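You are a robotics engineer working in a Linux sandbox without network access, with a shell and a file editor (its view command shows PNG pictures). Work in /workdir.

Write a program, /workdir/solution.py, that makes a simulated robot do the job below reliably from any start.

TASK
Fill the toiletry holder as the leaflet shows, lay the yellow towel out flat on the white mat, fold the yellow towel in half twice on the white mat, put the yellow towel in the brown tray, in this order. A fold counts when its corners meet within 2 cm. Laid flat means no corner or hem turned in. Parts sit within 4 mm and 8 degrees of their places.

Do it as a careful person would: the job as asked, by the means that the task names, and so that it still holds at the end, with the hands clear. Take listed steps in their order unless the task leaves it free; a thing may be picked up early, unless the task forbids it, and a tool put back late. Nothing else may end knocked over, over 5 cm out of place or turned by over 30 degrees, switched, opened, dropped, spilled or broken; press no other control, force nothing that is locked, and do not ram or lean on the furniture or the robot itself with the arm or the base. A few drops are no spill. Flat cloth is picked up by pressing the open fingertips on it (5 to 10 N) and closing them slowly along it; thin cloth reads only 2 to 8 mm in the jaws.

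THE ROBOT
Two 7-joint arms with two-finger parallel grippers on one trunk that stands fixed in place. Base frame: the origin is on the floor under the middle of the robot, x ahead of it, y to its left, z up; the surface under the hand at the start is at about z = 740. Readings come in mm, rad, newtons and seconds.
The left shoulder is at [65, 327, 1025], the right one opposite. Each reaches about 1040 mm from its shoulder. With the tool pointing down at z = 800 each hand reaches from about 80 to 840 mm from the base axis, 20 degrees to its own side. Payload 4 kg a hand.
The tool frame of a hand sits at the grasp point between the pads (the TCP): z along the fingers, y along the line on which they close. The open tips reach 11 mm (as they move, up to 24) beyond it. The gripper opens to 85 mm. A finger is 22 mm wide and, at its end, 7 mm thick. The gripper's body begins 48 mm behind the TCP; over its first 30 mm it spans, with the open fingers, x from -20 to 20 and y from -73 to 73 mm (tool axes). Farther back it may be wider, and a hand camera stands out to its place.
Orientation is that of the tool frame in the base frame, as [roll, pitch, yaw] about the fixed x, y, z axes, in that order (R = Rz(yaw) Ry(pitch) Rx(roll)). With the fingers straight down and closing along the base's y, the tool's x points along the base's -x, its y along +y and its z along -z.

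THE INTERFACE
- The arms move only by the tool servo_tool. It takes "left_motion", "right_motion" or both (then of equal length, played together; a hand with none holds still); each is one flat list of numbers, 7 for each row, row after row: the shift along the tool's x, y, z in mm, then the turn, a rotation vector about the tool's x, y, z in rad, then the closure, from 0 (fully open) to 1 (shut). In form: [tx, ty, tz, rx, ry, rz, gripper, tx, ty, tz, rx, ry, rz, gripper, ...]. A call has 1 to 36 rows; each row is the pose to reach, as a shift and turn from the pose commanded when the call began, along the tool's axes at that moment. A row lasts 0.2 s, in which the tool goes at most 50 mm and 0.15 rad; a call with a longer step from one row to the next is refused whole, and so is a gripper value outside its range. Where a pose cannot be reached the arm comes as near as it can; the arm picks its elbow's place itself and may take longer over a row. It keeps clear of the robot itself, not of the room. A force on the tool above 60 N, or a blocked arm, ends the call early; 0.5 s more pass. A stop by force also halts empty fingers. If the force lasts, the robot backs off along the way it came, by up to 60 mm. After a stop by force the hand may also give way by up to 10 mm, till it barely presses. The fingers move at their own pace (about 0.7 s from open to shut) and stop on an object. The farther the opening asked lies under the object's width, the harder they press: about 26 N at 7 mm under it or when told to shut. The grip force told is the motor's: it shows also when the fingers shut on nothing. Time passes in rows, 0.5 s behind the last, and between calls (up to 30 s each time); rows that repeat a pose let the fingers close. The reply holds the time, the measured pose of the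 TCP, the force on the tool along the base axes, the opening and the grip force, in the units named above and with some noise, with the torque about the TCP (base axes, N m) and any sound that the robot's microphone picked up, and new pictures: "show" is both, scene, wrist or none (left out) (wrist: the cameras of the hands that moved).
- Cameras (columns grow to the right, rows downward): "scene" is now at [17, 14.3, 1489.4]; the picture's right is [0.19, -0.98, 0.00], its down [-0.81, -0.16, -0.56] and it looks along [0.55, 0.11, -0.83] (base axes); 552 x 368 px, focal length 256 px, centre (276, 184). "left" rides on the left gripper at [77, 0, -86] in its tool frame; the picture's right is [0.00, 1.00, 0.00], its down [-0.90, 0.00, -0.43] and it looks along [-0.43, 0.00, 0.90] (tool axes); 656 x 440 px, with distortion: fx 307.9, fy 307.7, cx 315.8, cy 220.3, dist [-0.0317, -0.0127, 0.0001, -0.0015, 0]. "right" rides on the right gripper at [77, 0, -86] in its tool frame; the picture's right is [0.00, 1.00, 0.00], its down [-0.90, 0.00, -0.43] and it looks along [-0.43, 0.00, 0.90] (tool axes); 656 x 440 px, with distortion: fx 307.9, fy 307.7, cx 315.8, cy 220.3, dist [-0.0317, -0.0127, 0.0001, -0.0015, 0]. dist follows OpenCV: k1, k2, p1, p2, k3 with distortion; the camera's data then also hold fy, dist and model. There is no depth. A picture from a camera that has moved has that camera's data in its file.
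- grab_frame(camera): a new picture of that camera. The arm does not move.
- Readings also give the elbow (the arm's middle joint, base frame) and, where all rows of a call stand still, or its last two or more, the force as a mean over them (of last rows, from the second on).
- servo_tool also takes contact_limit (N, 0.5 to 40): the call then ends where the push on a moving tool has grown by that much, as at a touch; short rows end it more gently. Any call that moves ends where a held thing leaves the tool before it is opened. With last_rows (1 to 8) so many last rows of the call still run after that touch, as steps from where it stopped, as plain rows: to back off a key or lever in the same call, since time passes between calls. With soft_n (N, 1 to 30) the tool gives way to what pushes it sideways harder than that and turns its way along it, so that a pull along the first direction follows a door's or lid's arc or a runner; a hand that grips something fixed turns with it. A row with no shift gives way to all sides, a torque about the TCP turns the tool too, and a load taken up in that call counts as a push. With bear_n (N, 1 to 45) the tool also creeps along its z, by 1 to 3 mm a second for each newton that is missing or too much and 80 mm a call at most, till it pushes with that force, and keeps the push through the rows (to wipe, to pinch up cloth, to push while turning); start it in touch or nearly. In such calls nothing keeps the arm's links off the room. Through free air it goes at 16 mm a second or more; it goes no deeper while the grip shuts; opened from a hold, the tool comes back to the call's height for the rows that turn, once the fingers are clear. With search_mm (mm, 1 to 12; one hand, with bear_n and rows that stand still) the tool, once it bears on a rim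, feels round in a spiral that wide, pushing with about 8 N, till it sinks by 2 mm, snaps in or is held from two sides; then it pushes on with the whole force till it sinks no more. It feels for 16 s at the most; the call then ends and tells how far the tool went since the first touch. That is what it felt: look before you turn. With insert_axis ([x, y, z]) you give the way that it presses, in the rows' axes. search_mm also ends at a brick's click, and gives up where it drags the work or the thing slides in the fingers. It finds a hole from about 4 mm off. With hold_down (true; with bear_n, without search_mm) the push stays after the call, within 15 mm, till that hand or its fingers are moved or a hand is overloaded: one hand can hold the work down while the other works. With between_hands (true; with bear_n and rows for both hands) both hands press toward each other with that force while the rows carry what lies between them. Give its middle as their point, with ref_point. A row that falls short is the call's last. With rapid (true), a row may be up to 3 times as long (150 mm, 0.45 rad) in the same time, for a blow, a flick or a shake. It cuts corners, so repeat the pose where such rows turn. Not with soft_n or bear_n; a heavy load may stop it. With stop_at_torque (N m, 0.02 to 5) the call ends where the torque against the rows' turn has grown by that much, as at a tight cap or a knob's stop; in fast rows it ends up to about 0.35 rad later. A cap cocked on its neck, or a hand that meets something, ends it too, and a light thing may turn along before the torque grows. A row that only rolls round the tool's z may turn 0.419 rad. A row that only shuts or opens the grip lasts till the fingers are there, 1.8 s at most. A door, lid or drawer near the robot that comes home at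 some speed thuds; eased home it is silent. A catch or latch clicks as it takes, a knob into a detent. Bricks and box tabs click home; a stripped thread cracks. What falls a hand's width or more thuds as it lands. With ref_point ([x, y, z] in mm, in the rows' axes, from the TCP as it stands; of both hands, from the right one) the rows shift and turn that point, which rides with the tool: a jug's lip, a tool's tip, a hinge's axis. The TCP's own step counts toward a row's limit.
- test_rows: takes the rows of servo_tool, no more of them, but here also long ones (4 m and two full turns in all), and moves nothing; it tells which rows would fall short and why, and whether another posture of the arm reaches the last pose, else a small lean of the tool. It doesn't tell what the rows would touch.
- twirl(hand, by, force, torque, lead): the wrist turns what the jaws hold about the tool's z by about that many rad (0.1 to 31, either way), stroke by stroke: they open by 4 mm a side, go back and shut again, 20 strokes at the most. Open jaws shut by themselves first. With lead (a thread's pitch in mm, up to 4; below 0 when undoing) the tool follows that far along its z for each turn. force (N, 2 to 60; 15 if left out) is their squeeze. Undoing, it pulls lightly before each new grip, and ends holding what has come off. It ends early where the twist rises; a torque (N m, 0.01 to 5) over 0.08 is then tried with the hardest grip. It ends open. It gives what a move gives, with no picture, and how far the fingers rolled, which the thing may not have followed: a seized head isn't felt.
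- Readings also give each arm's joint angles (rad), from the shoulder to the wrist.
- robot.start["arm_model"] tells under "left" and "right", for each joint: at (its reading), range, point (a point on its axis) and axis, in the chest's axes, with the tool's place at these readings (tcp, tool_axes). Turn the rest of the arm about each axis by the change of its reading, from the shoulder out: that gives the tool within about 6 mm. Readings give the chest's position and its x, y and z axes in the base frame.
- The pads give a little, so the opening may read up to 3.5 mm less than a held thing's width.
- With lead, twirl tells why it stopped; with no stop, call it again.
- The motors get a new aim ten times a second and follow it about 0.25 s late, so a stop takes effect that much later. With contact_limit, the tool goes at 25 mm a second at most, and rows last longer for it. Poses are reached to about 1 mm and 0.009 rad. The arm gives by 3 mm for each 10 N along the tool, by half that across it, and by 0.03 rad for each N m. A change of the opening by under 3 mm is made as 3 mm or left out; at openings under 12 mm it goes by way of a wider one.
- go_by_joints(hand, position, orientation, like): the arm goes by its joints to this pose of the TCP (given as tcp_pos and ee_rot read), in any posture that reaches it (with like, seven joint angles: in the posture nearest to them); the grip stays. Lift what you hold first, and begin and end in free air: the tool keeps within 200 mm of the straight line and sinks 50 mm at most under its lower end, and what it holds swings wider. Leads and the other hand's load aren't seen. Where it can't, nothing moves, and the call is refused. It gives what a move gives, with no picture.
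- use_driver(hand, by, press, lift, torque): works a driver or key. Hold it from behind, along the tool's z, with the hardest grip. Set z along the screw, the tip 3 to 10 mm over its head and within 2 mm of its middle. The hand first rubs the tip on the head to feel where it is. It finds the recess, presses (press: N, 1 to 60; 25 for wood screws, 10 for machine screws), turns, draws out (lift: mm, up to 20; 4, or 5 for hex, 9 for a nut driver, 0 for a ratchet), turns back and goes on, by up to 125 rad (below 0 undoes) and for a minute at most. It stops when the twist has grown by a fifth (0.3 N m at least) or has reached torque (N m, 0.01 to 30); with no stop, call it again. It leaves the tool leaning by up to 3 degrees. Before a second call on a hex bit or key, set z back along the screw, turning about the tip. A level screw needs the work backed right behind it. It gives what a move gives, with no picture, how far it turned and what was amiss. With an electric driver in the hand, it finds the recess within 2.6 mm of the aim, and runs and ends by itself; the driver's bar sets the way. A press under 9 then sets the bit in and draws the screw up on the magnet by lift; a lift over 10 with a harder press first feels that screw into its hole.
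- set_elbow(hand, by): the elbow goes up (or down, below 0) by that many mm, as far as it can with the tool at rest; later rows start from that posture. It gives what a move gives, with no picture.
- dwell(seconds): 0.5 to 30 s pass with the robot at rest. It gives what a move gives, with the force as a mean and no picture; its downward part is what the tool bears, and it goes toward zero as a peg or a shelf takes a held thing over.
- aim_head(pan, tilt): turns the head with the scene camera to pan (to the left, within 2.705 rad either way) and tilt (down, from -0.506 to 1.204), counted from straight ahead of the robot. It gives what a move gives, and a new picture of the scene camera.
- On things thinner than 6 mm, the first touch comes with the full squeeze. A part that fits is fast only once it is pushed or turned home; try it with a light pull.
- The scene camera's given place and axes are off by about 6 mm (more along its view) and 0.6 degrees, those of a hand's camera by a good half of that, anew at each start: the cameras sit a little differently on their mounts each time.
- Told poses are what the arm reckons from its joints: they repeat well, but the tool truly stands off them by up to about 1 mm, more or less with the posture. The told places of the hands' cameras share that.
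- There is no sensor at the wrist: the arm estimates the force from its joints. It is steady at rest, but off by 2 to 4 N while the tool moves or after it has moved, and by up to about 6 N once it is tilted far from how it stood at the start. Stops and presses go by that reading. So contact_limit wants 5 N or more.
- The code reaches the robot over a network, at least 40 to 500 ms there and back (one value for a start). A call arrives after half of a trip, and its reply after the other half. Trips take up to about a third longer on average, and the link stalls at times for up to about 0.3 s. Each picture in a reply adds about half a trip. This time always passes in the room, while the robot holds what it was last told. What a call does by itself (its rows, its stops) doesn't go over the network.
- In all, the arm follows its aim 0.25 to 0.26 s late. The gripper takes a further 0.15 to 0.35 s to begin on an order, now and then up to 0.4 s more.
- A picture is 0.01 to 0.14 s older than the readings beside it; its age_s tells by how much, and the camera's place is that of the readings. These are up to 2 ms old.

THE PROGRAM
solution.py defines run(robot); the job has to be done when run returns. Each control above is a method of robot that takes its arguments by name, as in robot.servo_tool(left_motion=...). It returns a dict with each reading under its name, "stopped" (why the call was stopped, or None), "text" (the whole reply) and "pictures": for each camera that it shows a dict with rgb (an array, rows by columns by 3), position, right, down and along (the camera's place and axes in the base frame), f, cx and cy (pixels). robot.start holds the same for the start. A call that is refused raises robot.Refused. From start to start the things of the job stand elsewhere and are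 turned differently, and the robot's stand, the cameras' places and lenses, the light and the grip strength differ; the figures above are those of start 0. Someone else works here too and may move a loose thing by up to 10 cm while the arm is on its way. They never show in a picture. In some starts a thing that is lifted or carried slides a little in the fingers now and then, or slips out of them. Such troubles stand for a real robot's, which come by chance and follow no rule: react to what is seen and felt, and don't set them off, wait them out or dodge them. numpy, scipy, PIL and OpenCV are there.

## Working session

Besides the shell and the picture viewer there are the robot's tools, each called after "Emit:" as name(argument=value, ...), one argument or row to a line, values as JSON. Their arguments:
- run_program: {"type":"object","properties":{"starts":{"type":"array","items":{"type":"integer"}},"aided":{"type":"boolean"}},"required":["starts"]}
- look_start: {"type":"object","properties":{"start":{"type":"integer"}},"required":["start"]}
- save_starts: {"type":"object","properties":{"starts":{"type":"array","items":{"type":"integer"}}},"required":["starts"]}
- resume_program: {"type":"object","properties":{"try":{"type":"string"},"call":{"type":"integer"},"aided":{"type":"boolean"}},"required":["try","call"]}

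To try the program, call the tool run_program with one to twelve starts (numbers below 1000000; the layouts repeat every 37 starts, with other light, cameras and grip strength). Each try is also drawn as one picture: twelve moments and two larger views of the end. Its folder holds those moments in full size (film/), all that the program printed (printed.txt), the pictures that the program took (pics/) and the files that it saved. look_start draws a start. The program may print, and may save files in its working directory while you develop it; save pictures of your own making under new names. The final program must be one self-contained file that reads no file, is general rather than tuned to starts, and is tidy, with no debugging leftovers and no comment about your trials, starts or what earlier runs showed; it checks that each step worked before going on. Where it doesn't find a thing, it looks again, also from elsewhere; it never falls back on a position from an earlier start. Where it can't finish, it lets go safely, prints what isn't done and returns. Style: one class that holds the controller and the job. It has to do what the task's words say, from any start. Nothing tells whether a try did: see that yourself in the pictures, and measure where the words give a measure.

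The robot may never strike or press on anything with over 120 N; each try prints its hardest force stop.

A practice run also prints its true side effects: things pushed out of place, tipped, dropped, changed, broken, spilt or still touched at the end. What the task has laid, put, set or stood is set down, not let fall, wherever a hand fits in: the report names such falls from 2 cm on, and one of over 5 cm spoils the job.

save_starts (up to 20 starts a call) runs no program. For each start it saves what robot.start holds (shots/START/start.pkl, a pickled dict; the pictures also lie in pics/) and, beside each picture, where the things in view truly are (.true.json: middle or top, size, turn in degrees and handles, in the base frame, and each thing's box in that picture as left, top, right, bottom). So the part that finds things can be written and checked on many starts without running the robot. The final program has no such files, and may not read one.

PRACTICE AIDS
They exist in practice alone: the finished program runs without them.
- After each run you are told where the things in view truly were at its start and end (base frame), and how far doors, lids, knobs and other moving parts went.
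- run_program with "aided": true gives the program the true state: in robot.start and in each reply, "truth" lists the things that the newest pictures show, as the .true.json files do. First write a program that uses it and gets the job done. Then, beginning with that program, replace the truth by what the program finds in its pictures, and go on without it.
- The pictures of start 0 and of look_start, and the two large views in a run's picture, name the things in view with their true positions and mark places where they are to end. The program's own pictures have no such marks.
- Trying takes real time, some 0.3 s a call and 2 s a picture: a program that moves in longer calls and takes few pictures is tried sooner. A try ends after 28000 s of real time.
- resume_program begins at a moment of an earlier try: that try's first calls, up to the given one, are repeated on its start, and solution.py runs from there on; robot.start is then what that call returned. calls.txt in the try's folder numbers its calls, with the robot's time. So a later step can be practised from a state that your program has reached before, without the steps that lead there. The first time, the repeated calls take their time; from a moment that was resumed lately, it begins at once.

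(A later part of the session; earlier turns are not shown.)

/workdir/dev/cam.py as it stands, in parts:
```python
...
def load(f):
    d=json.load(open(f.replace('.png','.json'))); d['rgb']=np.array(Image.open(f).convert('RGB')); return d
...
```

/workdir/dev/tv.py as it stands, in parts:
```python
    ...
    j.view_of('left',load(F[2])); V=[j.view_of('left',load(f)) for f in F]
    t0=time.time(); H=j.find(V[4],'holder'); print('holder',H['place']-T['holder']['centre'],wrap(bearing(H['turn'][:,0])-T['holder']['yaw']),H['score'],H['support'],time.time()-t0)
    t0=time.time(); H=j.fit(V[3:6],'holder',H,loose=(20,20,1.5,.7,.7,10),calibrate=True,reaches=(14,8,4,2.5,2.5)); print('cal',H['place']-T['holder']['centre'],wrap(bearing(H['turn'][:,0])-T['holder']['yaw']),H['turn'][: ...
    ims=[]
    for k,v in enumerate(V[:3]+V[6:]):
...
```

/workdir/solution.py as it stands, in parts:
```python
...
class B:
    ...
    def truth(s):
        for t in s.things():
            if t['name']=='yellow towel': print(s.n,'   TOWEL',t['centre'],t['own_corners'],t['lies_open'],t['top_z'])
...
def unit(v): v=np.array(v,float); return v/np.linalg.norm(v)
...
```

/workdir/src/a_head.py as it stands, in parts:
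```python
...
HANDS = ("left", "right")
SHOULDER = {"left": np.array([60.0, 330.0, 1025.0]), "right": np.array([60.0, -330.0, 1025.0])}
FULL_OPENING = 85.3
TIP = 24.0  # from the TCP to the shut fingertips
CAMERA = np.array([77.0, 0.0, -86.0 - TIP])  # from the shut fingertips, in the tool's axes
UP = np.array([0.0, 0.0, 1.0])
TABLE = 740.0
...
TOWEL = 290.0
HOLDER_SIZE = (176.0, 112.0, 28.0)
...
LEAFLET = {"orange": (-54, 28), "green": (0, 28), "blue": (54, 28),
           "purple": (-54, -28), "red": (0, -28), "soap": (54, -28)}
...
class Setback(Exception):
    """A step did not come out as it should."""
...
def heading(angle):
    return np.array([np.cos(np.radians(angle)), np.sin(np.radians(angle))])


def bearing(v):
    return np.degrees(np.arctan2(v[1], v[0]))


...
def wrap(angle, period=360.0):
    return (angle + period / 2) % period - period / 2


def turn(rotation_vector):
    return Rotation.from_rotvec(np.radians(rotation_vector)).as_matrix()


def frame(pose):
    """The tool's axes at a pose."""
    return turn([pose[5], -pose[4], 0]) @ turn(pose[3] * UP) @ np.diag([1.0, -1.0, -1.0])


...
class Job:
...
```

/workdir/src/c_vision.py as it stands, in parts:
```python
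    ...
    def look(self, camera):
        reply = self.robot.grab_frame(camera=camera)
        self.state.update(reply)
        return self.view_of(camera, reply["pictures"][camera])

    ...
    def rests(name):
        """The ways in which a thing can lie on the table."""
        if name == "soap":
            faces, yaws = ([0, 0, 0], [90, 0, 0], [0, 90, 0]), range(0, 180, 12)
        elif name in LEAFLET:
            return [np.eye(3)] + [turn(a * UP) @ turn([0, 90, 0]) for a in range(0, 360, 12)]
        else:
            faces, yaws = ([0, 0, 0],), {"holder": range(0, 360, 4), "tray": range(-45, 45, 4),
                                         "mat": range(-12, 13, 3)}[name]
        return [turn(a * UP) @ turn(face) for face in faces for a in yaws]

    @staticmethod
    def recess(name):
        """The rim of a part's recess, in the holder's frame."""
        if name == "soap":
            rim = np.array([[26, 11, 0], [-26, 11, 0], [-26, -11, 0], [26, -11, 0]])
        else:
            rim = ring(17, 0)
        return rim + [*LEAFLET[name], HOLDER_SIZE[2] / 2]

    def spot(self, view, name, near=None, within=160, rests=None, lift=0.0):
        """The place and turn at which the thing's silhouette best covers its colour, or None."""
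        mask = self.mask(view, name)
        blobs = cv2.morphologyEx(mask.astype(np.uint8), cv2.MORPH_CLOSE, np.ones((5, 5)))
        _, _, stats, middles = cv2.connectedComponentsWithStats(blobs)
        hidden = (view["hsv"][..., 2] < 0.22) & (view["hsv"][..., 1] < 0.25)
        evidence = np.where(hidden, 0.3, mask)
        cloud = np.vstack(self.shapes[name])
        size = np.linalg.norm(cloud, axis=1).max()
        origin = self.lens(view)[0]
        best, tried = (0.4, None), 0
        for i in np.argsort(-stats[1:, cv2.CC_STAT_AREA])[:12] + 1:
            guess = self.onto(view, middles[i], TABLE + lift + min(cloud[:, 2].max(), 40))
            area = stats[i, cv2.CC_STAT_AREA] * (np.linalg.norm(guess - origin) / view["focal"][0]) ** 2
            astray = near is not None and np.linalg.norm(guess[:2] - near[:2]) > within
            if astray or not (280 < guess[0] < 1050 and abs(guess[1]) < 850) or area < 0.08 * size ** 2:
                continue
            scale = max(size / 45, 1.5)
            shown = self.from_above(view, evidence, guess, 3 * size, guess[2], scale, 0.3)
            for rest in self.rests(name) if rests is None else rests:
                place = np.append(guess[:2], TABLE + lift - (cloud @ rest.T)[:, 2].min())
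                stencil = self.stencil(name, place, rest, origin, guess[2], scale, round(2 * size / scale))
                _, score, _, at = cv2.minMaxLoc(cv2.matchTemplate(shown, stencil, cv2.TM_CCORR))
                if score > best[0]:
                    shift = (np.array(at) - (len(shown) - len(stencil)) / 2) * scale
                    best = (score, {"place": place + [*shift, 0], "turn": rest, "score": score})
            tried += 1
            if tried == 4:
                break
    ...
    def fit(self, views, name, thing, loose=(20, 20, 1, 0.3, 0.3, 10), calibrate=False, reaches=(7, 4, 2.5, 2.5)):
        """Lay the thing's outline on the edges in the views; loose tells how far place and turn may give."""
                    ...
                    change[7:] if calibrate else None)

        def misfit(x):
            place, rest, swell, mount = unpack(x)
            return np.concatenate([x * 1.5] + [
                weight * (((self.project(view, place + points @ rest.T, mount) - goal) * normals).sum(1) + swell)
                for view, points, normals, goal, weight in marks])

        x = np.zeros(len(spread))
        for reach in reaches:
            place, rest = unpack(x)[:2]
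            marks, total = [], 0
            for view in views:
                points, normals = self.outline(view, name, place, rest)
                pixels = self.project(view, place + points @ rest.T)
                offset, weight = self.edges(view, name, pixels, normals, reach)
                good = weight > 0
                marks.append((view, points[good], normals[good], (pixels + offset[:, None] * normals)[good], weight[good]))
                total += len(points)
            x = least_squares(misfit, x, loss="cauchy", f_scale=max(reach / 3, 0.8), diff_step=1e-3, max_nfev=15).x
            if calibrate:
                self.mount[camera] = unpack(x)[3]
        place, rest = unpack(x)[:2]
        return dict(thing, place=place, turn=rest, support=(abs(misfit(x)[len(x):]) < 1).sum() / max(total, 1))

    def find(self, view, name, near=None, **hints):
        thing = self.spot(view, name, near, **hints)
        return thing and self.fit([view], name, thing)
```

```bash
cd /workdir; grep -o '"name": "toiletry holder[^}]*' runs/027_start6/truth.json; python3 - <<'E'
import json
for i in range(37):
    T=json.load(open(f'shots/{i}/pics/000_scene.true.json'))['things']
    for t in T:
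        if ('holder' in t['name'] or 'bottle' in t['name'] or 'soap' in t['name']) and (t['tilt']!=0 or t['foot_top_z'][0]!=740): print(i,t['name'],t['centre'],t['yaw'],t['tilt'],t['foot_top_z'])
print([ [t['yaw'] for t in json.load(open(f'shots/{i}/pics/000_scene.true.json'))['things'] if 'holder' in t['name']] for i in range(37)])
E
```

```text
"name": "toiletry holder", "centre": [611.0, 237.0, 756.0], "size": [176.0, 112.0, 28.0], "yaw": 3.0, "tilt": 2, "foot_top_z": [740.0, 771.0]
6 toiletry holder [611.0, 237.0, 756.0] 3.0 2 [740.0, 771.0]
7 toiletry holder [576.0, 314.0, 755.0] 84.0 1 [740.0, 770.0]
10 toiletry holder [517.0, 342.0, 756.0] -84.0 1 [740.0, 771.0]
12 toiletry holder [447.0, 357.0, 756.0] -111.0 1 [740.0, 771.0]
16 toiletry holder [432.0, 344.0, 756.0] -166.0 1 [740.0, 771.0]
18 toiletry holder [420.0, 360.0, 755.0] -90.0 1 [740.0, 771.0]
22 toiletry holder [417.0, 309.0, 755.0] 81.0 1 [740.0, 770.0]
23 toiletry holder [587.0, 253.0, 756.0] -126.0 1 [740.0, 771.0]
25 toiletry holder [467.0, 286.0, 756.0] -55.0 1 [740.0, 772.0]
27 toiletry holder [548.0, 262.0, 755.0] -68.0 1 [740.0, 771.0]
[[-17.0], [-90.0], [-101.0], [-98.0], [-80.0], [-93.0], [3.0], [84.0], [-89.0], [-96.0], [-84.0], [-84.0], [-111.0], [-98.0], [-83.0], [-90.0], [-166.0], [101.0], [-90.0], [-92.0], [-91.0], [-96.0], [81.0], [-126.0], [-91.0], [-55.0], [-89.0], [-68.0], [-90.0], [-99.0], [-85.0], [88.0], [-87.0], [-94.0], [-90.0], [-99.0], [-85.0]]
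```

View /workdir/dev/a.png

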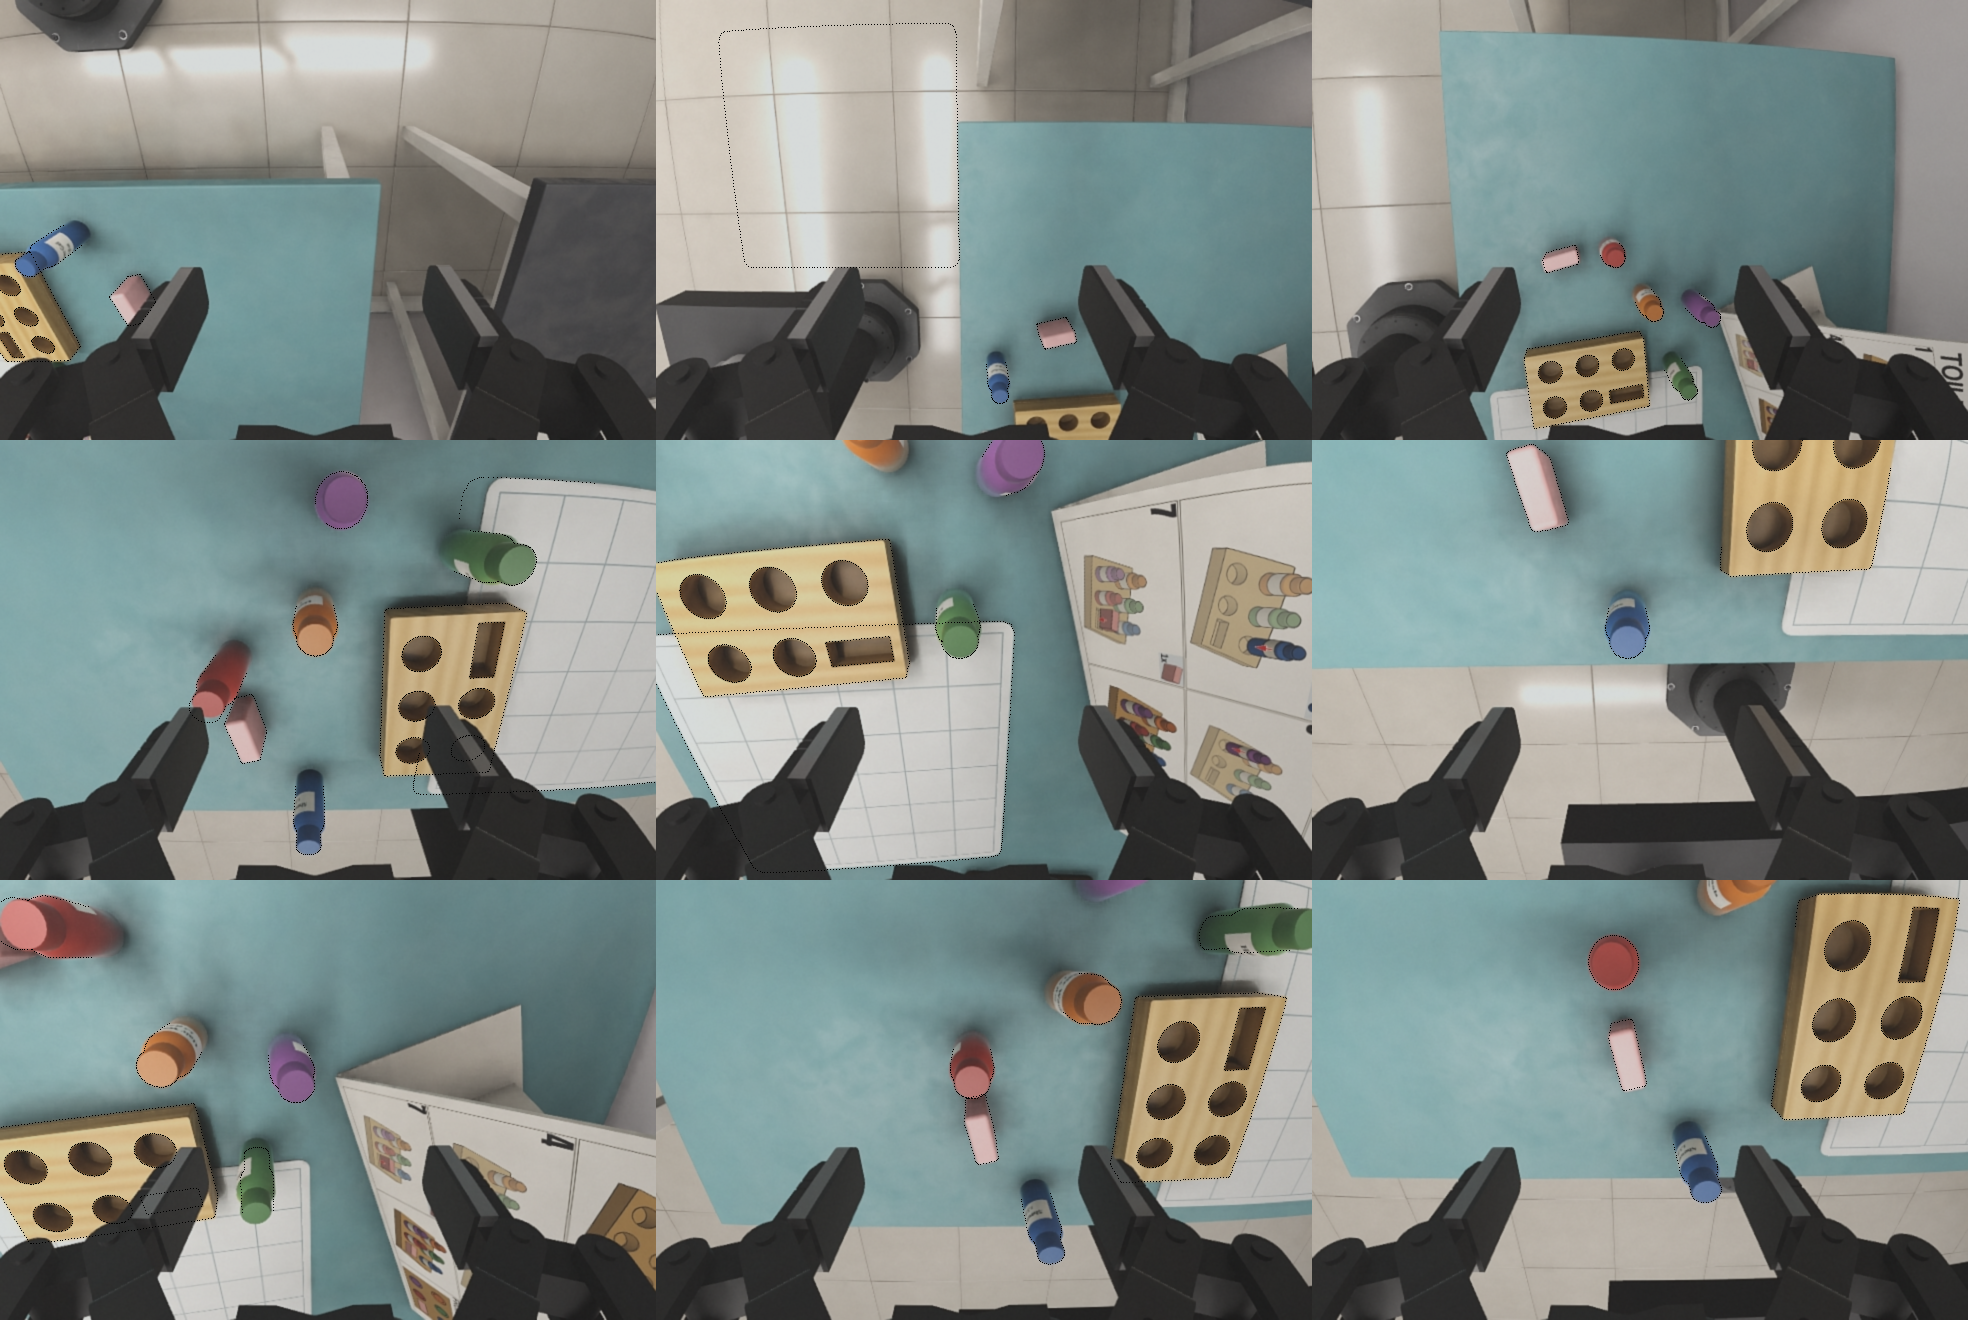

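```bash
cd /workdir; cat > src/b_motion.py <<'E'
    # ---------------------------------------------------------------- arms

    def pose(self, hand):
        axes = Rotation.from_euler("xyz", self.state[hand + "_ee_rot"]).as_matrix()
        return self.pose_at(hand, self.state[hand + "_tcp_pos"] + TIP * axes[:, 2], axes, self.opening[hand])

    @staticmethod
    def pose_at(hand, tips, axes, opening):
        lean = unit(axes[:2, 2]) * np.degrees(np.arccos(np.clip(-axes[2, 2], -1, 1)))
        yaw = bearing(turn([-lean[1], lean[0], 0]) @ axes[:, 0])
        outward = bearing(tips - SHOULDER[hand])
        return np.array([*tips, outward + wrap(yaw - outward), *lean, opening])

    @staticmethod
    def changed(pose, shift=(0, 0, 0), z=None, opening=None):
        pose = np.array(pose, float)
        pose[:3] += shift
        pose[2] = pose[2] if z is None else z
        pose[6] = pose[6] if opening is None else opening
        return pose

    def width(self, hand):
        return self.state[hand + "_gripper_width"]

    @staticmethod
    def slack(hand, pose):
        """Roughly how far, in mm, a pose lies inside what the arm reaches with its elbow up."""
        upper_arm, forearm, wrist_to_tips = 420.8, 314.4, 309.5 + TIP
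        fingers = frame(pose)[:, 2]
        wrist = pose[:3] - wrist_to_tips * fingers - SHOULDER[hand]
        span = np.linalg.norm(wrist)
        if not 270 < span < 705:
            return min(705 - span, span - 270)
        slope = np.arcsin(wrist[2] / span) - np.arccos((span ** 2 + forearm ** 2 - upper_arm ** 2) / (2 * span * forearm))
        bend = np.degrees(np.arccos(np.append(unit(wrist[:2]) * np.cos(slope), np.sin(slope)) @ fingers))
        roll = abs(pose[3] - bearing(wrist))
        return min(705 - span, span - 270, 3 * (108 - bend), 3 * (152 - roll))

    def within_reach(self, hand, pose):
        """The pose, leaning toward or away from the shoulder as far as the reach demands."""
        outward = unit((pose[:3] - SHOULDER[hand])[:2])
        options = [np.array(pose) + [0, 0, 0, 0, *(lean * outward), 0] for lean in sorted(range(-30, 61), key=abs)]
        return max(options, key=lambda option: min(self.slack(hand, option), 0))

    def play(self, rows, **options):
        """Run rows of poses, one list for each hand. Returns why they ended early, or None."""
        for first in range(0, len(next(iter(rows.values()))), 36):
            for hand, poses in rows.items():
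                now = self.pose(hand)
                axes = frame(now)
                options[hand + "_motion"] = [float(v) for pose in poses[first:first + 36] for v in (
                    *(pose[:3] - TIP * frame(pose)[:, 2] - now[:3] + TIP * axes[:, 2]) @ axes,
                    *Rotation.from_matrix(axes.T @ frame(pose)).as_rotvec(),
                    np.clip(1 - pose[6] / FULL_OPENING, 0, 1))]
                self.opening[hand] = poses[first:first + 36][-1][6]
            reply = self.robot.servo_tool(**options)
            self.state.update(reply)
            if reply["stopped"] or "out of reach" in reply["text"]:
                return reply["stopped"] or "out of reach"
        return None

    def follow(self, paths, step=42, rest=1, **options):
        """Take the hands in step through their lists of poses. Returns why they ended early, or None."""
        rows = {hand: [self.pose(hand)] for hand in paths}
        for goals in zip(*paths.values()):
            legs = [np.asarray(goal, float) - rows[hand][-1] for hand, goal in zip(paths, goals)]
            count = int(max(max(np.linalg.norm(leg[:3]) / step, np.linalg.norm(leg[3:6]) / 7) for leg in legs)) + 1
            for hand, leg in zip(paths, legs):
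                rows[hand] += [rows[hand][-1] + leg * (i + 1) / count for i in range(count)]
        return self.play({hand: poses[1:] + poses[-1:] * rest for hand, poses in rows.items()}, **options)

    def move(self, paths, **options):
        """Follow paths that nothing should get in the way of."""
        stopped = self.follow(paths, **options)
        if stopped:
            raise Setback(f"a move ended early: {stopped}")

    def travel(self, hand, goal, height=925):
        """Go to a pose by way of a height at which the hand clears what stands on the table."""
        now = self.pose(hand)
        level = max(height, min(now[2], goal[2]))
        up = [self.within_reach(hand, self.changed(now, z=level))] if now[2] < level - 5 else []
        over = [self.within_reach(hand, self.changed(goal, z=level))] if goal[2] < level - 5 else []
        self.move({hand: up + over + [goal]})

    def set_opening(self, hand, opening):
        self.play({hand: [self.changed(self.pose(hand), opening=opening)] * 3})

    def take_posture(self, hand):
        """Bring an arm, elbow up, to the pose from which it works."""
        side = 1 if hand == "left" else -1
        axes = frame([0, 0, 0, 90 * side, 0, 0])
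        self.state.update(self.robot.go_by_joints(
            hand=hand, position=[450.0, 330.0 * side, 1050.0], like=[0, 0.4, 0, 1.5, 0, 1.2, -1.57],
            orientation=Rotation.from_matrix(axes).as_euler("xyz").tolist()))

    def over(self, hand, point, height, yaw, lean=(0, 0)):
        """A pose with the hand's camera at a height right above a point."""
        pose = np.array([point[0], point[1], height, yaw, *lean, self.opening[hand]], float)
        return self.changed(pose, -frame(pose) @ CAMERA)

E
python3 - <<'E'
s=open('/workdir/src/c_vision.py').read()
s=s.replace(', diff_step=1e-3','')
s=s.replace('''        """The ways in which a thing can lie on the table."""
        if name == "soap":
            faces, yaws = ([0, 0, 0], [90, 0, 0], [0, 90, 0]), range(0, 180, 12)
        elif name in LEAFLET:
            return [np.eye(3)] + [turn(a * UP) @ turn([0, 90, 0]) for a in range(0, 360, 12)]
        else:
            faces, yaws = ([0, 0, 0],), {"holder": range(0, 360, 4), "tray": range(-45, 45, 4),
                                         "mat": range(-12, 13, 3)}[name]
        return [turn(a * UP) @ turn(face) for face in faces for a in yaws]
''','''        """For each side that a thing can lie on, the upright one first, the turns that it can have."""
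        half, full = range(0, 180, 10), range(0, 360, 12)
        sides = {"soap": [((0, 0, 0), half), ((90, 0, 0), half), ((0, 90, 0), half)],
                 "holder": [((0, 0, 0), range(0, 360, 4))], "tray": [((0, 0, 0), range(-45, 45, 4))],
                 "mat": [((0, 0, 0), range(-12, 13, 3))]}.get(name, [((0, 0, 0), [0]), ((0, 90, 0), full)])
        return [[turn(yaw * UP) @ turn(side) for yaw in yaws] for side, yaws in sides]
''')
s=s.replace("def spot(self, view, name, near=None, within=160, rests=None, lift=0.0):","def spot(self, view, name, rests, near, within):")
s=s.replace("TABLE + lift + min","TABLE + min").replace("TABLE + lift - ","TABLE - ").replace("for rest in self.rests(name) if rests is None else rests:","for rest in rests:")
s=s.replace('''    def find(self, view, name, near=None, **hints):
        thing = self.spot(view, name, near, **hints)
        return thing and self.fit([view], name, thing)
''','''    def find(self, view, name, near=None, within=170):
        """The thing's place and turn as one view shows them, or None."""
        best, merit = None, 0.75
        for side, rests in enumerate(self.rests(name)):
            thing = self.spot(view, name, rests, near, within)
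            if thing:
                thing = self.fit([view], name, thing)
                if thing["score"] + thing["support"] - 0.25 * (side > 0) > merit:
                    best, merit = thing, thing["score"] + thing["support"] - 0.25 * (side > 0)
        return best and dict(best, merit=merit)
''')
open('/workdir/src/c_vision.py','w').write(s)
E
cat > src/d_holder.py <<'E'
    # ---------------------------------------------------------------- filling the holder

    def search(self, names):
        """Look over the table from one place after another until all the named things are seen."""
        for name in names:
            self.seen.pop(name, None)
        for hand, x, y, yaw in (("left", 560, 440, 90), ("left", 600, 280, 90), ("left", 520, 600, 60),
                                ("left", 430, 380, 0), ("left", 700, 450, 20), ("left", 560, 120, 45),
                                ("right", 560, -150, -60), ("right", 560, -420, -60)):
            self.make_room(hand)
            self.travel(hand, self.within_reach(hand, np.array([x, y, 1090, yaw, 0, 0, FULL_OPENING], float)))
            view = self.look(hand)
            for name in names:
                thing = self.find(view, name)
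                if thing and thing["merit"] > self.seen.get(name, {"merit": 1.0})["merit"]:
                    self.seen[name] = thing
            if all(name in self.seen for name in names):
                return
        raise Setback("not found: " + ", ".join(name for name in names if name not in self.seen))

    def make_room(self, hand):
        """Park the other hand."""
        other = HANDS[hand == "left"]
        side = 1 if other == "left" else -1
        park = np.array([430, 480 * side, 1030, 90 * side, 0, 0, self.opening[other]], float)
        if np.linalg.norm(self.pose(other)[:3] - park[:3]) > 20:
            self.travel(other, park)

    def inspect(self, name, stance, height):
        """Look at a thing from right above it, following it if it has been moved. Returns the view."""
        for _ in range(5):
            if name not in self.seen:
                self.search([name])
            place = self.seen[name]["place"]
            pose = stance(self.seen[name])
            self.travel("left", self.within_reach("left", self.changed(
                self.over("left", place, height, pose[3], pose[4:6]), opening=pose[6])))
            view = self.look("left")
            thing = self.find(view, name, place)
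            if thing is None:
                del self.seen[name]
                continue
            self.seen[name] = thing
            if np.linalg.norm(thing["place"][:2] - place[:2]) < 30:
                return view
        raise Setback(f"lost sight of the {name}")

    def calibrate_on_holder(self):
        """Learn how the left camera sits by rolling the hand above the holder."""
        for _ in range(3):
            if "holder" not in self.seen:
                self.search(["holder"])
            place = self.seen.pop("holder")["place"]
            outward = bearing(place - SHOULDER["left"])
            views = []
            for roll in (-90, 0, 90):
                self.travel("left", np.array([*place[:2], 880, outward + roll, 0, 0, FULL_OPENING]), 880)
                views.append(self.look("left"))
            sights = [self.find(view, "holder", place) for view in views]
            if all(sights):
                self.seen["holder"] = sights[-1]
                if np.ptp([sight["place"] for sight in sights], axis=0).max() < 18:
                    self.seen["holder"] = self.fit(views, "holder", sights[1], (20, 20, 1, 1, 1, 10), True,
                                                   (14, 8, 4, 2.5, 2.5))
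                    if self.seen["holder"]["support"] > 0.6:
                        return
                    self.mount["left"] = np.zeros(6)
        raise Setback("could not measure the holder")

    def target(self, name, height):
        """Where the middle of a part is when its foot is this high above the rim of its recess."""
        holder = self.seen["holder"]
        half = self.shapes[name][-1][:, 2].max()
        return holder["place"] + holder["turn"] @ [*LEAFLET[name], HOLDER_SIZE[2] / 2 + height + half]

    def grips(self, name, thing):
        """Poses that take a standing part by its top, the handiest first."""
        place = thing["place"]
        if name == "soap":
            length = bearing(thing["turn"][:, 0])
            options = [(place + [*(-10 * heading(yaw)), 10], yaw, lean)
                       for lean in (12, 20, 28, 36, 4, -12, -20, -28, -36) for yaw in (length, length + 180)]
        else:
            outward = bearing(place - SHOULDER["left"])
            options = [(place + 25 * UP, 90, 0)] + [(place + 28 * UP, outward, lean) for lean in (20, 26, 32, 38)]
        poses = [self.pose_at("left", tips, frame([0, 0, 0, yaw, *(lean * heading(yaw))]), 42) for tips, yaw, lean in options]
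        return [pose for pose in poses if min(self.slack("left", pose), self.slack("left", self.changed(pose, 110 * UP))) > 0]

    def deliveries(self, name, thing, grip, height):
        """Poses that hold a part, gripped thus, over its recess, the handiest first."""
        holder = self.seen["holder"]["turn"]
        if name == "soap":
            rolls = [bearing(thing["turn"][:, 0]) + end for end in (0, 180)]
            rolls.sort(key=lambda roll: (turn(-roll * UP) @ (thing["place"] - grip[:3]))[0])
        else:
            rolls = [bearing(holder[:, 0]) + roll for roll in sorted(range(-180, 180, 15), key=abs)]
        changes = [holder @ turn(-roll * UP) for roll in rolls]
        poses = [self.pose_at("left", self.target(name, height) + change @ (grip[:3] - thing["place"]),
                              change @ frame(grip), grip[6]) for change in changes]
        return poses

    def handy(self, pose):
        return min(self.slack("left", self.changed(pose, lift * UP)) for lift in (-25, 110))

    def best_grip(self, name, thing):
        for choice in (slice(1), slice(None)):
            for grip in self.grips(name, thing):
                if any(self.handy(pose) > 0 for pose in self.deliveries(name, thing, grip, 0)[choice]):
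                    return grip
        raise Setback(f"the {name} is out of reach")

    def take(self, name):
        """Pick a part up. Returns it and the hand's pose as they were at the grip."""
        above = self.inspect(name, lambda thing: self.best_grip(name, thing), 1010)
        thing = self.seen[name]
        grip = self.best_grip(name, thing)
        self.travel("left", self.changed(grip, 42 * UP), 860)
        close = self.look("left")
        check = self.find(close, name, thing["place"])
        if not check or np.linalg.norm(check["place"][:2] - thing["place"][:2]) > 5:
            self.seen[name] = check or thing
            raise Setback(f"the {name} has moved")
        thing = self.fit([above, close], name, thing, (5, 5, 1, 0.3, 0.3, 5), reaches=(3, 2.5))
        grip = min(self.grips(name, thing), key=lambda pose: np.linalg.norm(pose - grip))
        self.move({"left": [self.changed(grip, 22 * UP), grip]}, step=5, contact_limit=8)
        self.set_opening("left", 13)
        if abs(self.width("left") - (20 if name == "soap" else 23.5) + 1.5) > 3.5:
            raise Setback(f"missed the {name}")
        grip = self.pose("left")
        sideways = frame(grip)[:, 1]
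        squared = turn(wrap(bearing(sideways) - bearing(thing["turn"][:, 1]), 180) * UP) @ thing["turn"]
        return {"place": thing["place"] + sideways * ((grip[:3] - thing["place"]) @ sideways), "turn": squared}, grip

    def insert(self, name, thing, grip):
        """Carry a part to the holder and set it into its recess."""
        choice = next(i for i, pose in enumerate(self.deliveries(name, thing, grip, 0)) if self.handy(pose) > 0)

        def delivery(height):
            return self.deliveries(name, thing, grip, height)[choice]

        for _ in range(4):
            self.travel("left", delivery(85))
            before = self.seen["holder"]
            sight = self.find(self.look("left"), "holder", before["place"])
            if sight is None:
                raise Setback("the holder is not in view")
            if np.linalg.norm(sight["place"][:2] - before["place"][:2]) < 10:
                break
            self.seen["holder"] = sight
        self.move({"left": [delivery(12)]}, step=25)
        self.seen["holder"] = self.fit([self.look("left")], "holder", before, (5, 5, 0.2, 0.1, 0.1, 3))
        self.move({"left": [delivery(4)]}, step=4, rest=2)
        stopped = self.follow({"left": [delivery(-30)]}, step=2.5, rest=0, contact_limit=6)
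        depth = delivery(0)[2] - self.pose("left")[2]
        if depth < 12:
            axis = frame(self.pose("left")).T @ -self.seen["holder"]["turn"][:, 2]
            self.play({"left": [self.pose("left")] * 3}, bear_n=8, search_mm=6, insert_axis=axis.tolist())
            depth = delivery(0)[2] - self.pose("left")[2]
        if depth < 12:
            raise Setback(f"the {name} does not go in")
        self.set_opening("left", 28 if name == "soap" else 36)
        self.move({"left": [self.changed(self.pose("left"), z=880)]}, step=25)
        self.filled.append(name)

    def fill_holder(self):
        self.search(["holder", *LEAFLET])
        self.calibrate_on_holder()
        for name in LEAFLET:
            for _ in range(3):
                try:
                    self.insert(name, *self.take(name))
                    break
                except Setback as setback:
                    print(name, setback)
                    self.look("left"), self.look("scene")
                    if self.width("left") > self.opening["left"] + 4:
                        raise
                    self.set_opening("left", 42)

E
cat > src/z_run.py <<'E'
    # ---------------------------------------------------------------- the job

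    def run(self):
        for hand in ("right", "left"):
            self.take_posture(hand)
        self.fill_holder()
        self.look("left")


def run(robot):
    Job(robot).run()
E
cat > dev/harness.py <<'E'


# ======== development harness
import pickle, time, functools, traceback
np.set_printoptions(precision=1, suppress=True, linewidth=250)
_log = open('log.txt', 'w')
def log(*a):
    print(*a, file=_log, flush=True)
def _short(x):
    if isinstance(x, dict):
        if 'hsv' in x: return '<%s %s>' % (x['camera'], x.get('n'))
        if 'place' in x and 'turn' in x: return '{%s yaw %.1f tilt %.1f %s}' % (x['place'], bearing(x['turn'][:, 0]), np.degrees(np.arccos(min(1, x['turn'][2, 2]))), ' '.join('%s %.2f' % (k, x[k]) for k in ('score', 'support') if k in x))
        return '{' + ', '.join('%s: %s' % (k, _short(v)) for k, v in x.items()) + '}'
    if isinstance(x, (list, tuple)): return '[' + ', '.join(_short(v) for v in x[:8]) + ']'
    if isinstance(x, np.ndarray): return str(x).replace('\n', '') if x.size < 17 else '<arr>'
    if isinstance(x, float): return '%.2f' % x
    return '<fn>' if callable(x) else str(x)
class Proxy:
    def __init__(s, r): s.r = r; s.start = r.start; s.Refused = r.Refused; s.n = 0; s.tape = []; s.truth = {}; s.t0 = time.time(); s.see(r.start)
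    def see(s, rep):
        T = rep.get('truth', []); T = T['things'] if isinstance(T, dict) else T
        for t in T:
            if t['name'] == 'yellow towel' and s.truth.get(t['name']) != t: log('      TOWEL', np.array(t['own_corners']).astype(int).tolist(), t['lies_open'], t['top_z'])
            elif t['name'] in s.truth and 'foot_top_z' in t and 'foot_top_z' in s.truth[t['name']] and s.truth[t['name']]['centre'] != t['centre']: log('      TRUE', t['name'], t['centre'], t['yaw'], t['tilt'])
            if t['name'] not in s.truth or 'centre' in t or 'centre' not in s.truth[t['name']]: s.truth[t['name']] = t
    def __getattr__(s, name):
        def f(**kw):
            rep = getattr(s.r, name)(**kw); s.n += 1
            hs = [h for h in HANDS if h + '_motion' in kw or kw.get('hand') == h]
            log(s.n, name[:5], {k: v for k, v in kw.items() if 'motion' not in k and k not in ('like', 'orientation', 'position')} or '', ' | '.join('%s n%d p%s F%s w%s g%s' % (h[0], len(kw.get(h + '_motion', [])) // 7, rep[h + '_tcp_pos'], rep[h + '_ft_force'], rep[h + '_gripper_width'], rep[h + '_grip_force']) for h in hs), rep.get('stopped') or '', rep.get('clock'), int(time.time() - s.t0))
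            for l in rep['text'].split('\n'):
                if not l.startswith(('clock', 'left_', 'right_', 'left joints', 'right joints', 'chest', 'head', 'truth')) and l.strip(): log('    >', l[:260])
            s.see(rep)
            return rep
        return f
def _trace(name):
    f = getattr(Job, name)
    def g(self, *a, **k):
        try: r = f(self, *a, **k)
        except Setback as e:
            log('  !', name, _short(a), e); raise
        log('  .', name, _short(a), '->', _short(r)); return r
    setattr(Job, name, g)
for _n in TRACE: _trace(_n)
_look = Job.look
def _look2(self, c):
    v = _look(self, c); v['n'] = self.robot.n; return v
Job.look = _look2
def run(robot):
    j = Job(Proxy(robot))
    try: main(j)
    except Exception: traceback.print_exc(file=_log); print(traceback.format_exc()[-300:])
    log('mount', {k: v.round(2).tolist() for k, v in j.mount.items()}); _log.flush()
E
cat > dev/mk.sh <<'E'
#!/bin/bash
# mk.sh [experiment file] : build solution.py ; without argument the clean program
cd /workdir
if [ -z "$1" ]; then cat src/*.py > solution.py; else cat src/*.py $1 dev/harness.py > solution.py; fi
python3 -m py_compile solution.py && wc -l solution.py
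E
chmod +x dev/mk.sh
cat > dev/x_all.py <<'E'
TRACE=['find','fit','take','insert','best_grip']
def main(j): j.run()
E
dev/mk.sh dev/x_all.py; python3 dev/tv.py 1 2 | cut -c1-250
```

```text
674 solution.py
holder [ 1.34 -1.34  2.11] 0.17132369968669536 0.8253412842750549 0.8573487031700289 0.4879183769226074
cal [ 0.52 -1.46  2.24] 0.2298093500427285 [-0.  0.  1.] 0.944603629417383 [-0.4   1.8   0.35  0.24  0.11 -0.  ] 0.6999595165252686
0 ora(0.3,-2.3 s0.78 u0.91) gre(3.2,-3.0 s0.63 u0.84) blu(1.6,-3.3 s0.63 u0.67) pur(0.6,-2.5 s0.63 u0.86) red(2.4,-2.0 s0.82 u0.94) soa(2.5,-3.6 s0.81 u0.78 y-1) hol(1.1,-2.1 s0.83 u0.99 y0) mat(-1.1,-3.3 s0.92 u0.93) 4.3s
1 ora(-0.1,-4.5 s0.56 u0.46) gre(2.4,-5.5 s0.68 u0.78) pur(0.7,-6.5 s0.63 u0.81) red(1.1,-4.0 s0.69 u0.59) hol(0.0,-4.5 s0.84 u0.91 y0) 2.5s
2 ora(-1.5,-2.9 s0.67 u0.94) gre(-0.4,-3.5 s0.67 u0.88) blu(-1.2,-3.0 s0.73 u0.73) pur(-1.4,-2.8 s0.73 u0.88) red(-0.3,-2.8 s0.77 u0.94) soa(-0.4,-4.6 s0.90 u1.00 y-1) hol(-1.5,-3.0 s0.64 u0.68 y0) 3.7s
3 ora(-1.2,-1.4 s0.68 u0.66) blu(0.1,-2.6 s0.70 u0.50) pur(-0.2,-1.9 s0.77 u0.71) red(0.9,-0.8 s0.66 u0.47) hol(0.2,-1.1 s0.84 u0.84 y0) 2.2s
4 ora(-3.1,-2.2 s0.66 u0.44) gre(-0.1,-2.5 s0.78 u0.77) blu(-2.3,-4.0 s0.80 u0.67) pur(-3.8,-3.3 s0.62 u0.42) red(-0.9,-1.5 s0.70 u0.75) soa(-1.4,-4.3 s0.92 u0.99 y-1) 4.1s
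5 ora(-1.4,-0.8 s0.61 u0.59) blu(-0.5,-1.5 s0.79 u0.75) pur(-0.9,-1.2 s0.76 u0.77) soa(-0.0,-2.6 s0.91 u0.99 y-1) mat(-0.6,-0.4 s0.79 u0.84) 3.3s
6 ora(-1.4,-0.5 s0.65 u0.66) blu(1.0,-3.2 s0.87 u0.94) pur(-0.4,-1.2 s0.76 u0.65) red(1.0,3.5 s0.71 u0.51) hol(-0.3,-0.8 s0.67 u0.66 y0) mat(-1.0,-2.0 s0.61 u0.32) 2.2s
7 gre(0.9,-3.4 s0.77 u0.79) blu(-1.2,-4.4 s0.81 u0.74) pur(-2.7,-4.7 s0.77 u0.66) red(0.2,-1.5 s0.74 u0.78) soa(-0.2,-4.6 s0.88 u0.92 y-1) hol(-2.8,-2.3 s0.73 u0.70 y0) 3.9s
8 gre(0.1,-1.5 s0.58 u0.43) blu(-3.8,-7.5 s0.81 u0.90) pur(-2.5,-1.4 s0.74 u0.63) soa(-1.0,-2.6 s0.92 u0.96 y-1) mat(-1.6,-3.8 s0.43 u0.33) 2.9s
holder [2.01 3.38 4.34] 0.401581597819586 0.8457711338996887 0.8581661891117478 0.4992105960845947
cal [-0.17 -0.74  4.43] 0.4600734750096649 [-0.  0.  1.] 0.9401993355481728 [ 3.96  2.21  1.09 -0.1  -0.08 -0.08] 0.7216904163360596
0 ora(1.1,-1.0 s0.78 u0.82) gre(0.7,-1.2 s0.70 u0.88) blu(-2.1,2.3 s0.66 u0.63) pur(-0.5,1.4 s0.57 u0.78) red(0.8,-0.3 s0.66 u0.73) soa(-1.0,0.8 s0.88 u1.00 y-0) hol(-1.5,-1.1 s0.58 u0.68 y0) mat(1.6,-3.2 s0.68 u0.57) 4.4s
1 gre(1.8,-5.3 s0.57 u0.76) blu(-0.8,-3.1 s0.83 u0.97) pur(0.6,-3.6 s0.69 u0.92) soa(0.4,-4.2 s0.84 u1.00 y-0) hol(-0.6,-6.9 s0.80 u0.90 y0) 3.0s
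2 ora(-1.7,-3.0 s0.76 u0.95) gre(-1.7,-2.7 s0.63 u0.97) blu(-4.6,-1.0 s0.66 u0.74) pur(-3.8,-1.1 s0.79 u1.00) red(-1.9,-2.6 s0.70 u1.00) soa(-3.0,-1.9 s0.79 u0.83 y-0) hol(-5.9,-4.5 s0.66 u0.68 y1) 3.8s
3 ora(-3.0,0.0 s0.68 u0.75) gre(-4.1,0.6 s0.70 u0.73) pur(-6.5,5.9 s0.63 u0.68) red(-3.2,2.5 s0.76 u0.69) hol(-4.0,-0.1 s0.87 u0.80 y0) mat(-0.8,-1.3 s0.66 u0.69) 2.6s
4 ora(-1.0,-2.4 s0.85 u1.00) gre(-2.1,-0.3 s0.72 u0.79) pur(-4.6,4.8 s0.61 u0.69) red(-1.2,1.7 s0.73 u0.76) soa(0.7,1.4 s0.57 u0.35 y-1) hol(-2.8,-0.4 s0.87 u0.82 y0) mat(-0.2,-0.8 s0.59 u0.43) 3.1s
5 blu(-2.6,-0.3 s0.74 u0.75) soa(-0.5,-2.2 s0.90 u0.85 y-0) hol(-1.8,-3.5 s0.83 u0.69 y0) 1.6s
6 gre(-1.3,-6.1 s0.71 u0.57) blu(-7.1,0.5 s0.74 u0.65) pur(-3.1,-0.6 s0.75 u0.80) red(-0.1,-4.1 s0.53 u0.35) soa(-3.9,-1.6 s0.74 u0.72 y-0) hol(-1.8,-2.4 s0.49 u0.36 y1) 3.3s
7 ora(-3.1,-4.1 s0.76 u0.64) gre(-4.5,-2.9 s0.47 u0.34) blu(-9.7,3.2 s0.69 u0.72) pur(-6.9,2.1 s0.52 u0.41) red(-3.0,-0.8 s0.77 u0.81) soa(-5.3,0.5 s0.60 u0.61 y-1) hol(-5.1,-2.0 s0.84 u0.75 y1) 3.0s
8 gre(0.7,-4.5 s0.61 u0.66) blu(-4.3,1.4 s0.70 u0.65) pur(-1.1,0.4 s0.87 u0.98) soa(-2.2,-0.7 s0.82 u0.86 y-0) hol(-1.5,-1.9 s0.73 u0.59 y0) 2.0s
```

```bash
cd /workdir; python3 - <<'E'
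s=open('src/d_holder.py').read()
old=s[s.index('                if np.ptp([sight'):s.index('        raise Setback("could not measure')]
new='''                if np.ptp([sight["place"] for sight in sights], axis=0).max() < 20:
                    holder = sights[1]
                    for reaches in ((14, 8, 4), (6, 3, 2.5)):
                        holder = self.fit(views, "holder", self.grounded("holder", holder),
                                          (20, 20, 0.1, 1, 1, 10), True, reaches)
                    self.seen["holder"] = holder
                    if holder["support"] > 0.6:
                        return
                    self.mount["left"] = np.zeros(6)
'''
s=s.replace(old,new); open('src/d_holder.py','w').write(s)
s=open('src/c_vision.py').read()
s=s.replace('''    def find(self, view''','''    def grounded(self, name, thing):
        """The thing with its lowest point on the table."""
        lowest = (np.vstack(self.shapes[name]) @ thing["turn"].T)[:, 2].min()
        return dict(thing, place=np.append(thing["place"][:2], TABLE - lowest))

    def find(self, view''')
s=s.replace('''        x = np.zeros(len(spread))
''','''        x = np.zeros(len(spread))
        x[7:] = self.mount[camera][:len(x) - 7] / spread[7:]
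''')
open('src/c_vision.py','w').write(s)
s=open('dev/tv.py').read()
s=s.replace("t0=time.time(); H=j.fit(V[3:6],'holder',H,loose=(20,20,1.5,.7,.7,10),calibrate=True,reaches=(14,8,4,2.5,2.5));","t0=time.time()\n    for r in ((14,8,4),(6,3,2.5)): H=j.fit(V[3:6],'holder',j.grounded('holder',H),(20,20,.1,1,1,10),True,r)\n    pass;")
open('dev/tv.py','w').write(s)
E
python3 dev/tv.py 2 5 | cut -c1-230; dev/mk.sh dev/x_all.py
```

```text
holder [2.01 3.38 4.34] 0.401581597819586 0.8457711338996887 0.8581661891117478 0.4202864170074463
cal [-0.17 -0.74  0.26] 0.4589431902658134 [-0.  0.  1.] 0.939250118652112 [ 3.97  0.42  4.85 -0.1  -0.08 -0.08] 0.8346543312072754
0 ora(-1.9,0.2 s0.77 u0.82) gre(-1.3,-0.6 s0.68 u0.85) blu(-2.2,0.2 s0.64 u0.65) pur(-2.2,-0.2 s0.56 u0.76) red(-2.4,-0.7 s0.65 u0.73) soa(-1.7,-0.3 s0.87 u1.00 y-0) hol(-1.5,-1.0 s0.56 u0.69 y0) mat(-1.0,-1.5 s0.66 u0.60) 4.4s
1 gre(0.2,-0.9 s0.56 u0.73) blu(-0.7,-0.9 s0.82 u1.00) pur(-0.7,-1.0 s0.68 u0.93) soa(-0.1,-1.6 s0.83 u1.00 y0) hol(-0.7,-6.2 s0.78 u0.90 y0) 2.9s
2 ora(-1.6,0.3 s0.75 u0.98) gre(-0.8,0.0 s0.62 u0.97) blu(-2.2,-0.3 s0.65 u0.75) pur(-2.8,-0.0 s0.78 u1.00) red(-1.9,-0.6 s0.69 u0.97) soa(-1.2,-0.6 s0.78 u0.79 y-0) hol(-5.3,-3.1 s0.65 u0.68 y1) 3.8s
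3 ora(-1.2,-0.1 s0.66 u0.77) gre(-0.5,-0.7 s0.68 u0.72) pur(-2.7,0.7 s0.61 u0.63) red(-1.7,-0.5 s0.73 u0.68) hol(-3.8,-0.1 s0.86 u0.81 y0) mat(-1.0,-1.5 s0.67 u0.70) 2.5s
4 ora(-0.9,-1.5 s0.81 u1.00) gre(-0.4,-0.4 s0.70 u0.81) pur(-2.5,0.9 s0.59 u0.68) red(-1.4,-0.2 s0.70 u0.74) soa(9.7,-2.9 s0.56 u0.31 y-1) hol(-2.6,-0.5 s0.86 u0.82 y0) mat(-0.2,-1.2 s0.59 u0.42) 3.1s
5 blu(-0.9,-0.3 s0.72 u0.75) soa(-0.2,-1.4 s0.88 u0.87 y-0) hol(-1.6,-3.2 s0.83 u0.70 y0) 1.6s
6 gre(-1.2,-5.9 s0.71 u0.43) blu(-2.4,-0.2 s0.72 u0.69) pur(-1.4,-0.7 s0.72 u0.80) soa(-1.0,-1.3 s0.72 u0.72 y-0) hol(-1.3,-2.1 s0.49 u0.36 y1) 3.4s
7 ora(-1.2,-1.4 s0.73 u0.68) gre(-0.9,-1.1 s0.46 u0.37) blu(-2.8,0.4 s0.67 u0.72) pur(-2.8,-0.1 s0.50 u0.41) red(-1.2,-0.9 s0.74 u0.81) soa(-0.3,-0.9 s0.58 u0.61 y-1) hol(-4.7,-1.9 s0.85 u0.76 y1) 3.2s
8 gre(0.3,-1.3 s0.58 u0.65) blu(-1.4,-0.0 s0.68 u0.65) pur(-1.0,-0.3 s0.83 u0.98) soa(-0.7,-0.8 s0.81 u0.84 y-0) hol(-1.3,-1.7 s0.72 u0.59 y0) 2.1s
holder [-2.65 -2.5  -1.35] -0.17878438878349812 0.829322099685669 0.8742774566473989 0.47957634925842285
cal [-0.4  -0.52  0.33] -0.15200956982354796 [0. 0. 1.] 0.958092485549133 [-2.22 -1.23 -2.58 -0.02 -0.01 -0.03] 0.8276591300964355
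0 ora(-0.9,-0.7 s0.75 u0.72) blu(-1.0,-0.5 s0.65 u0.65) pur(-0.5,-1.2 s0.61 u0.69) red(-0.5,-1.4 s0.80 u0.88) soa(-0.6,-1.3 s0.74 u0.74 y-0) hol(-0.5,-0.5 s0.86 u1.00 y-0) mat(-0.6,-1.4 s0.78 u0.64) 3.0s
1 ora(-0.9,-0.6 s0.53 u0.74) soa(-0.0,-2.5 s0.86 u1.00 y-0) hol(-0.6,-2.5 s0.68 u0.71 y-0) 1.5s
2 ora(-0.9,-1.1 s0.63 u0.94) gre(-1.3,-2.0 s0.59 u0.93) blu(-2.9,-7.8 s0.58 u0.29) pur(-1.0,-2.2 s0.75 u1.00) red(-1.1,-2.7 s0.64 u0.76) soa(-1.4,-2.2 s0.83 u0.81 y0) 3.2s
3 ora(-0.2,-0.4 s0.72 u0.72) soa(-0.3,-1.2 s0.90 u0.80 y0) hol(-0.7,-1.3 s0.83 u0.74 y-0) 1.6s
4 ora(-1.0,0.0 s0.63 u0.52) gre(-0.0,-1.1 s0.75 u0.79) blu(-2.0,-1.4 s0.75 u0.47) pur(-0.3,-1.2 s0.56 u0.68) red(-0.7,-2.0 s0.68 u0.61) soa(-1.1,-0.7 s0.59 u0.51 y0) hol(-1.8,-0.9 s0.77 u0.74 y-0) 3.0s
5 blu(-0.7,-0.3 s0.81 u0.81) red(0.3,-0.6 s0.84 u1.00) hol(-1.0,-0.1 s0.71 u0.73 y-0) mat(-0.6,-0.7 s0.70 u0.48) 1.6s
6 ora(-1.2,-0.7 s0.67 u0.71) gre(-0.2,-1.6 s0.68 u0.69) blu(-2.4,-3.4 s0.83 u0.73) pur(-0.0,-1.4 s0.67 u0.75) red(-3.4,-9.2 s0.50 u0.47) soa(-0.6,-1.3 s0.63 u0.60 y0) 3.5s
7 ora(-1.6,0.6 s0.77 u0.86) gre(-0.5,-1.0 s0.76 u0.71) blu(-1.1,-0.3 s0.84 u0.79) red(-0.1,-1.1 s0.63 u0.70) soa(-1.2,0.1 s0.72 u0.60 y-0) hol(-1.4,-0.1 s0.65 u0.61 y-0) mat(-0.6,-1.3 s0.74 u0.68) 2.7s
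8 ora(-0.6,-0.6 s0.68 u0.73) gre(-0.4,-1.4 s0.62 u0.74) pur(0.1,-1.6 s0.88 u0.96) soa-LYING(3.3,-1.2 s0.62 u0.54 y-5) hol(-1.3,-2.0 s0.61 u0.50 y-0) 2.4s
683 solution.py
```

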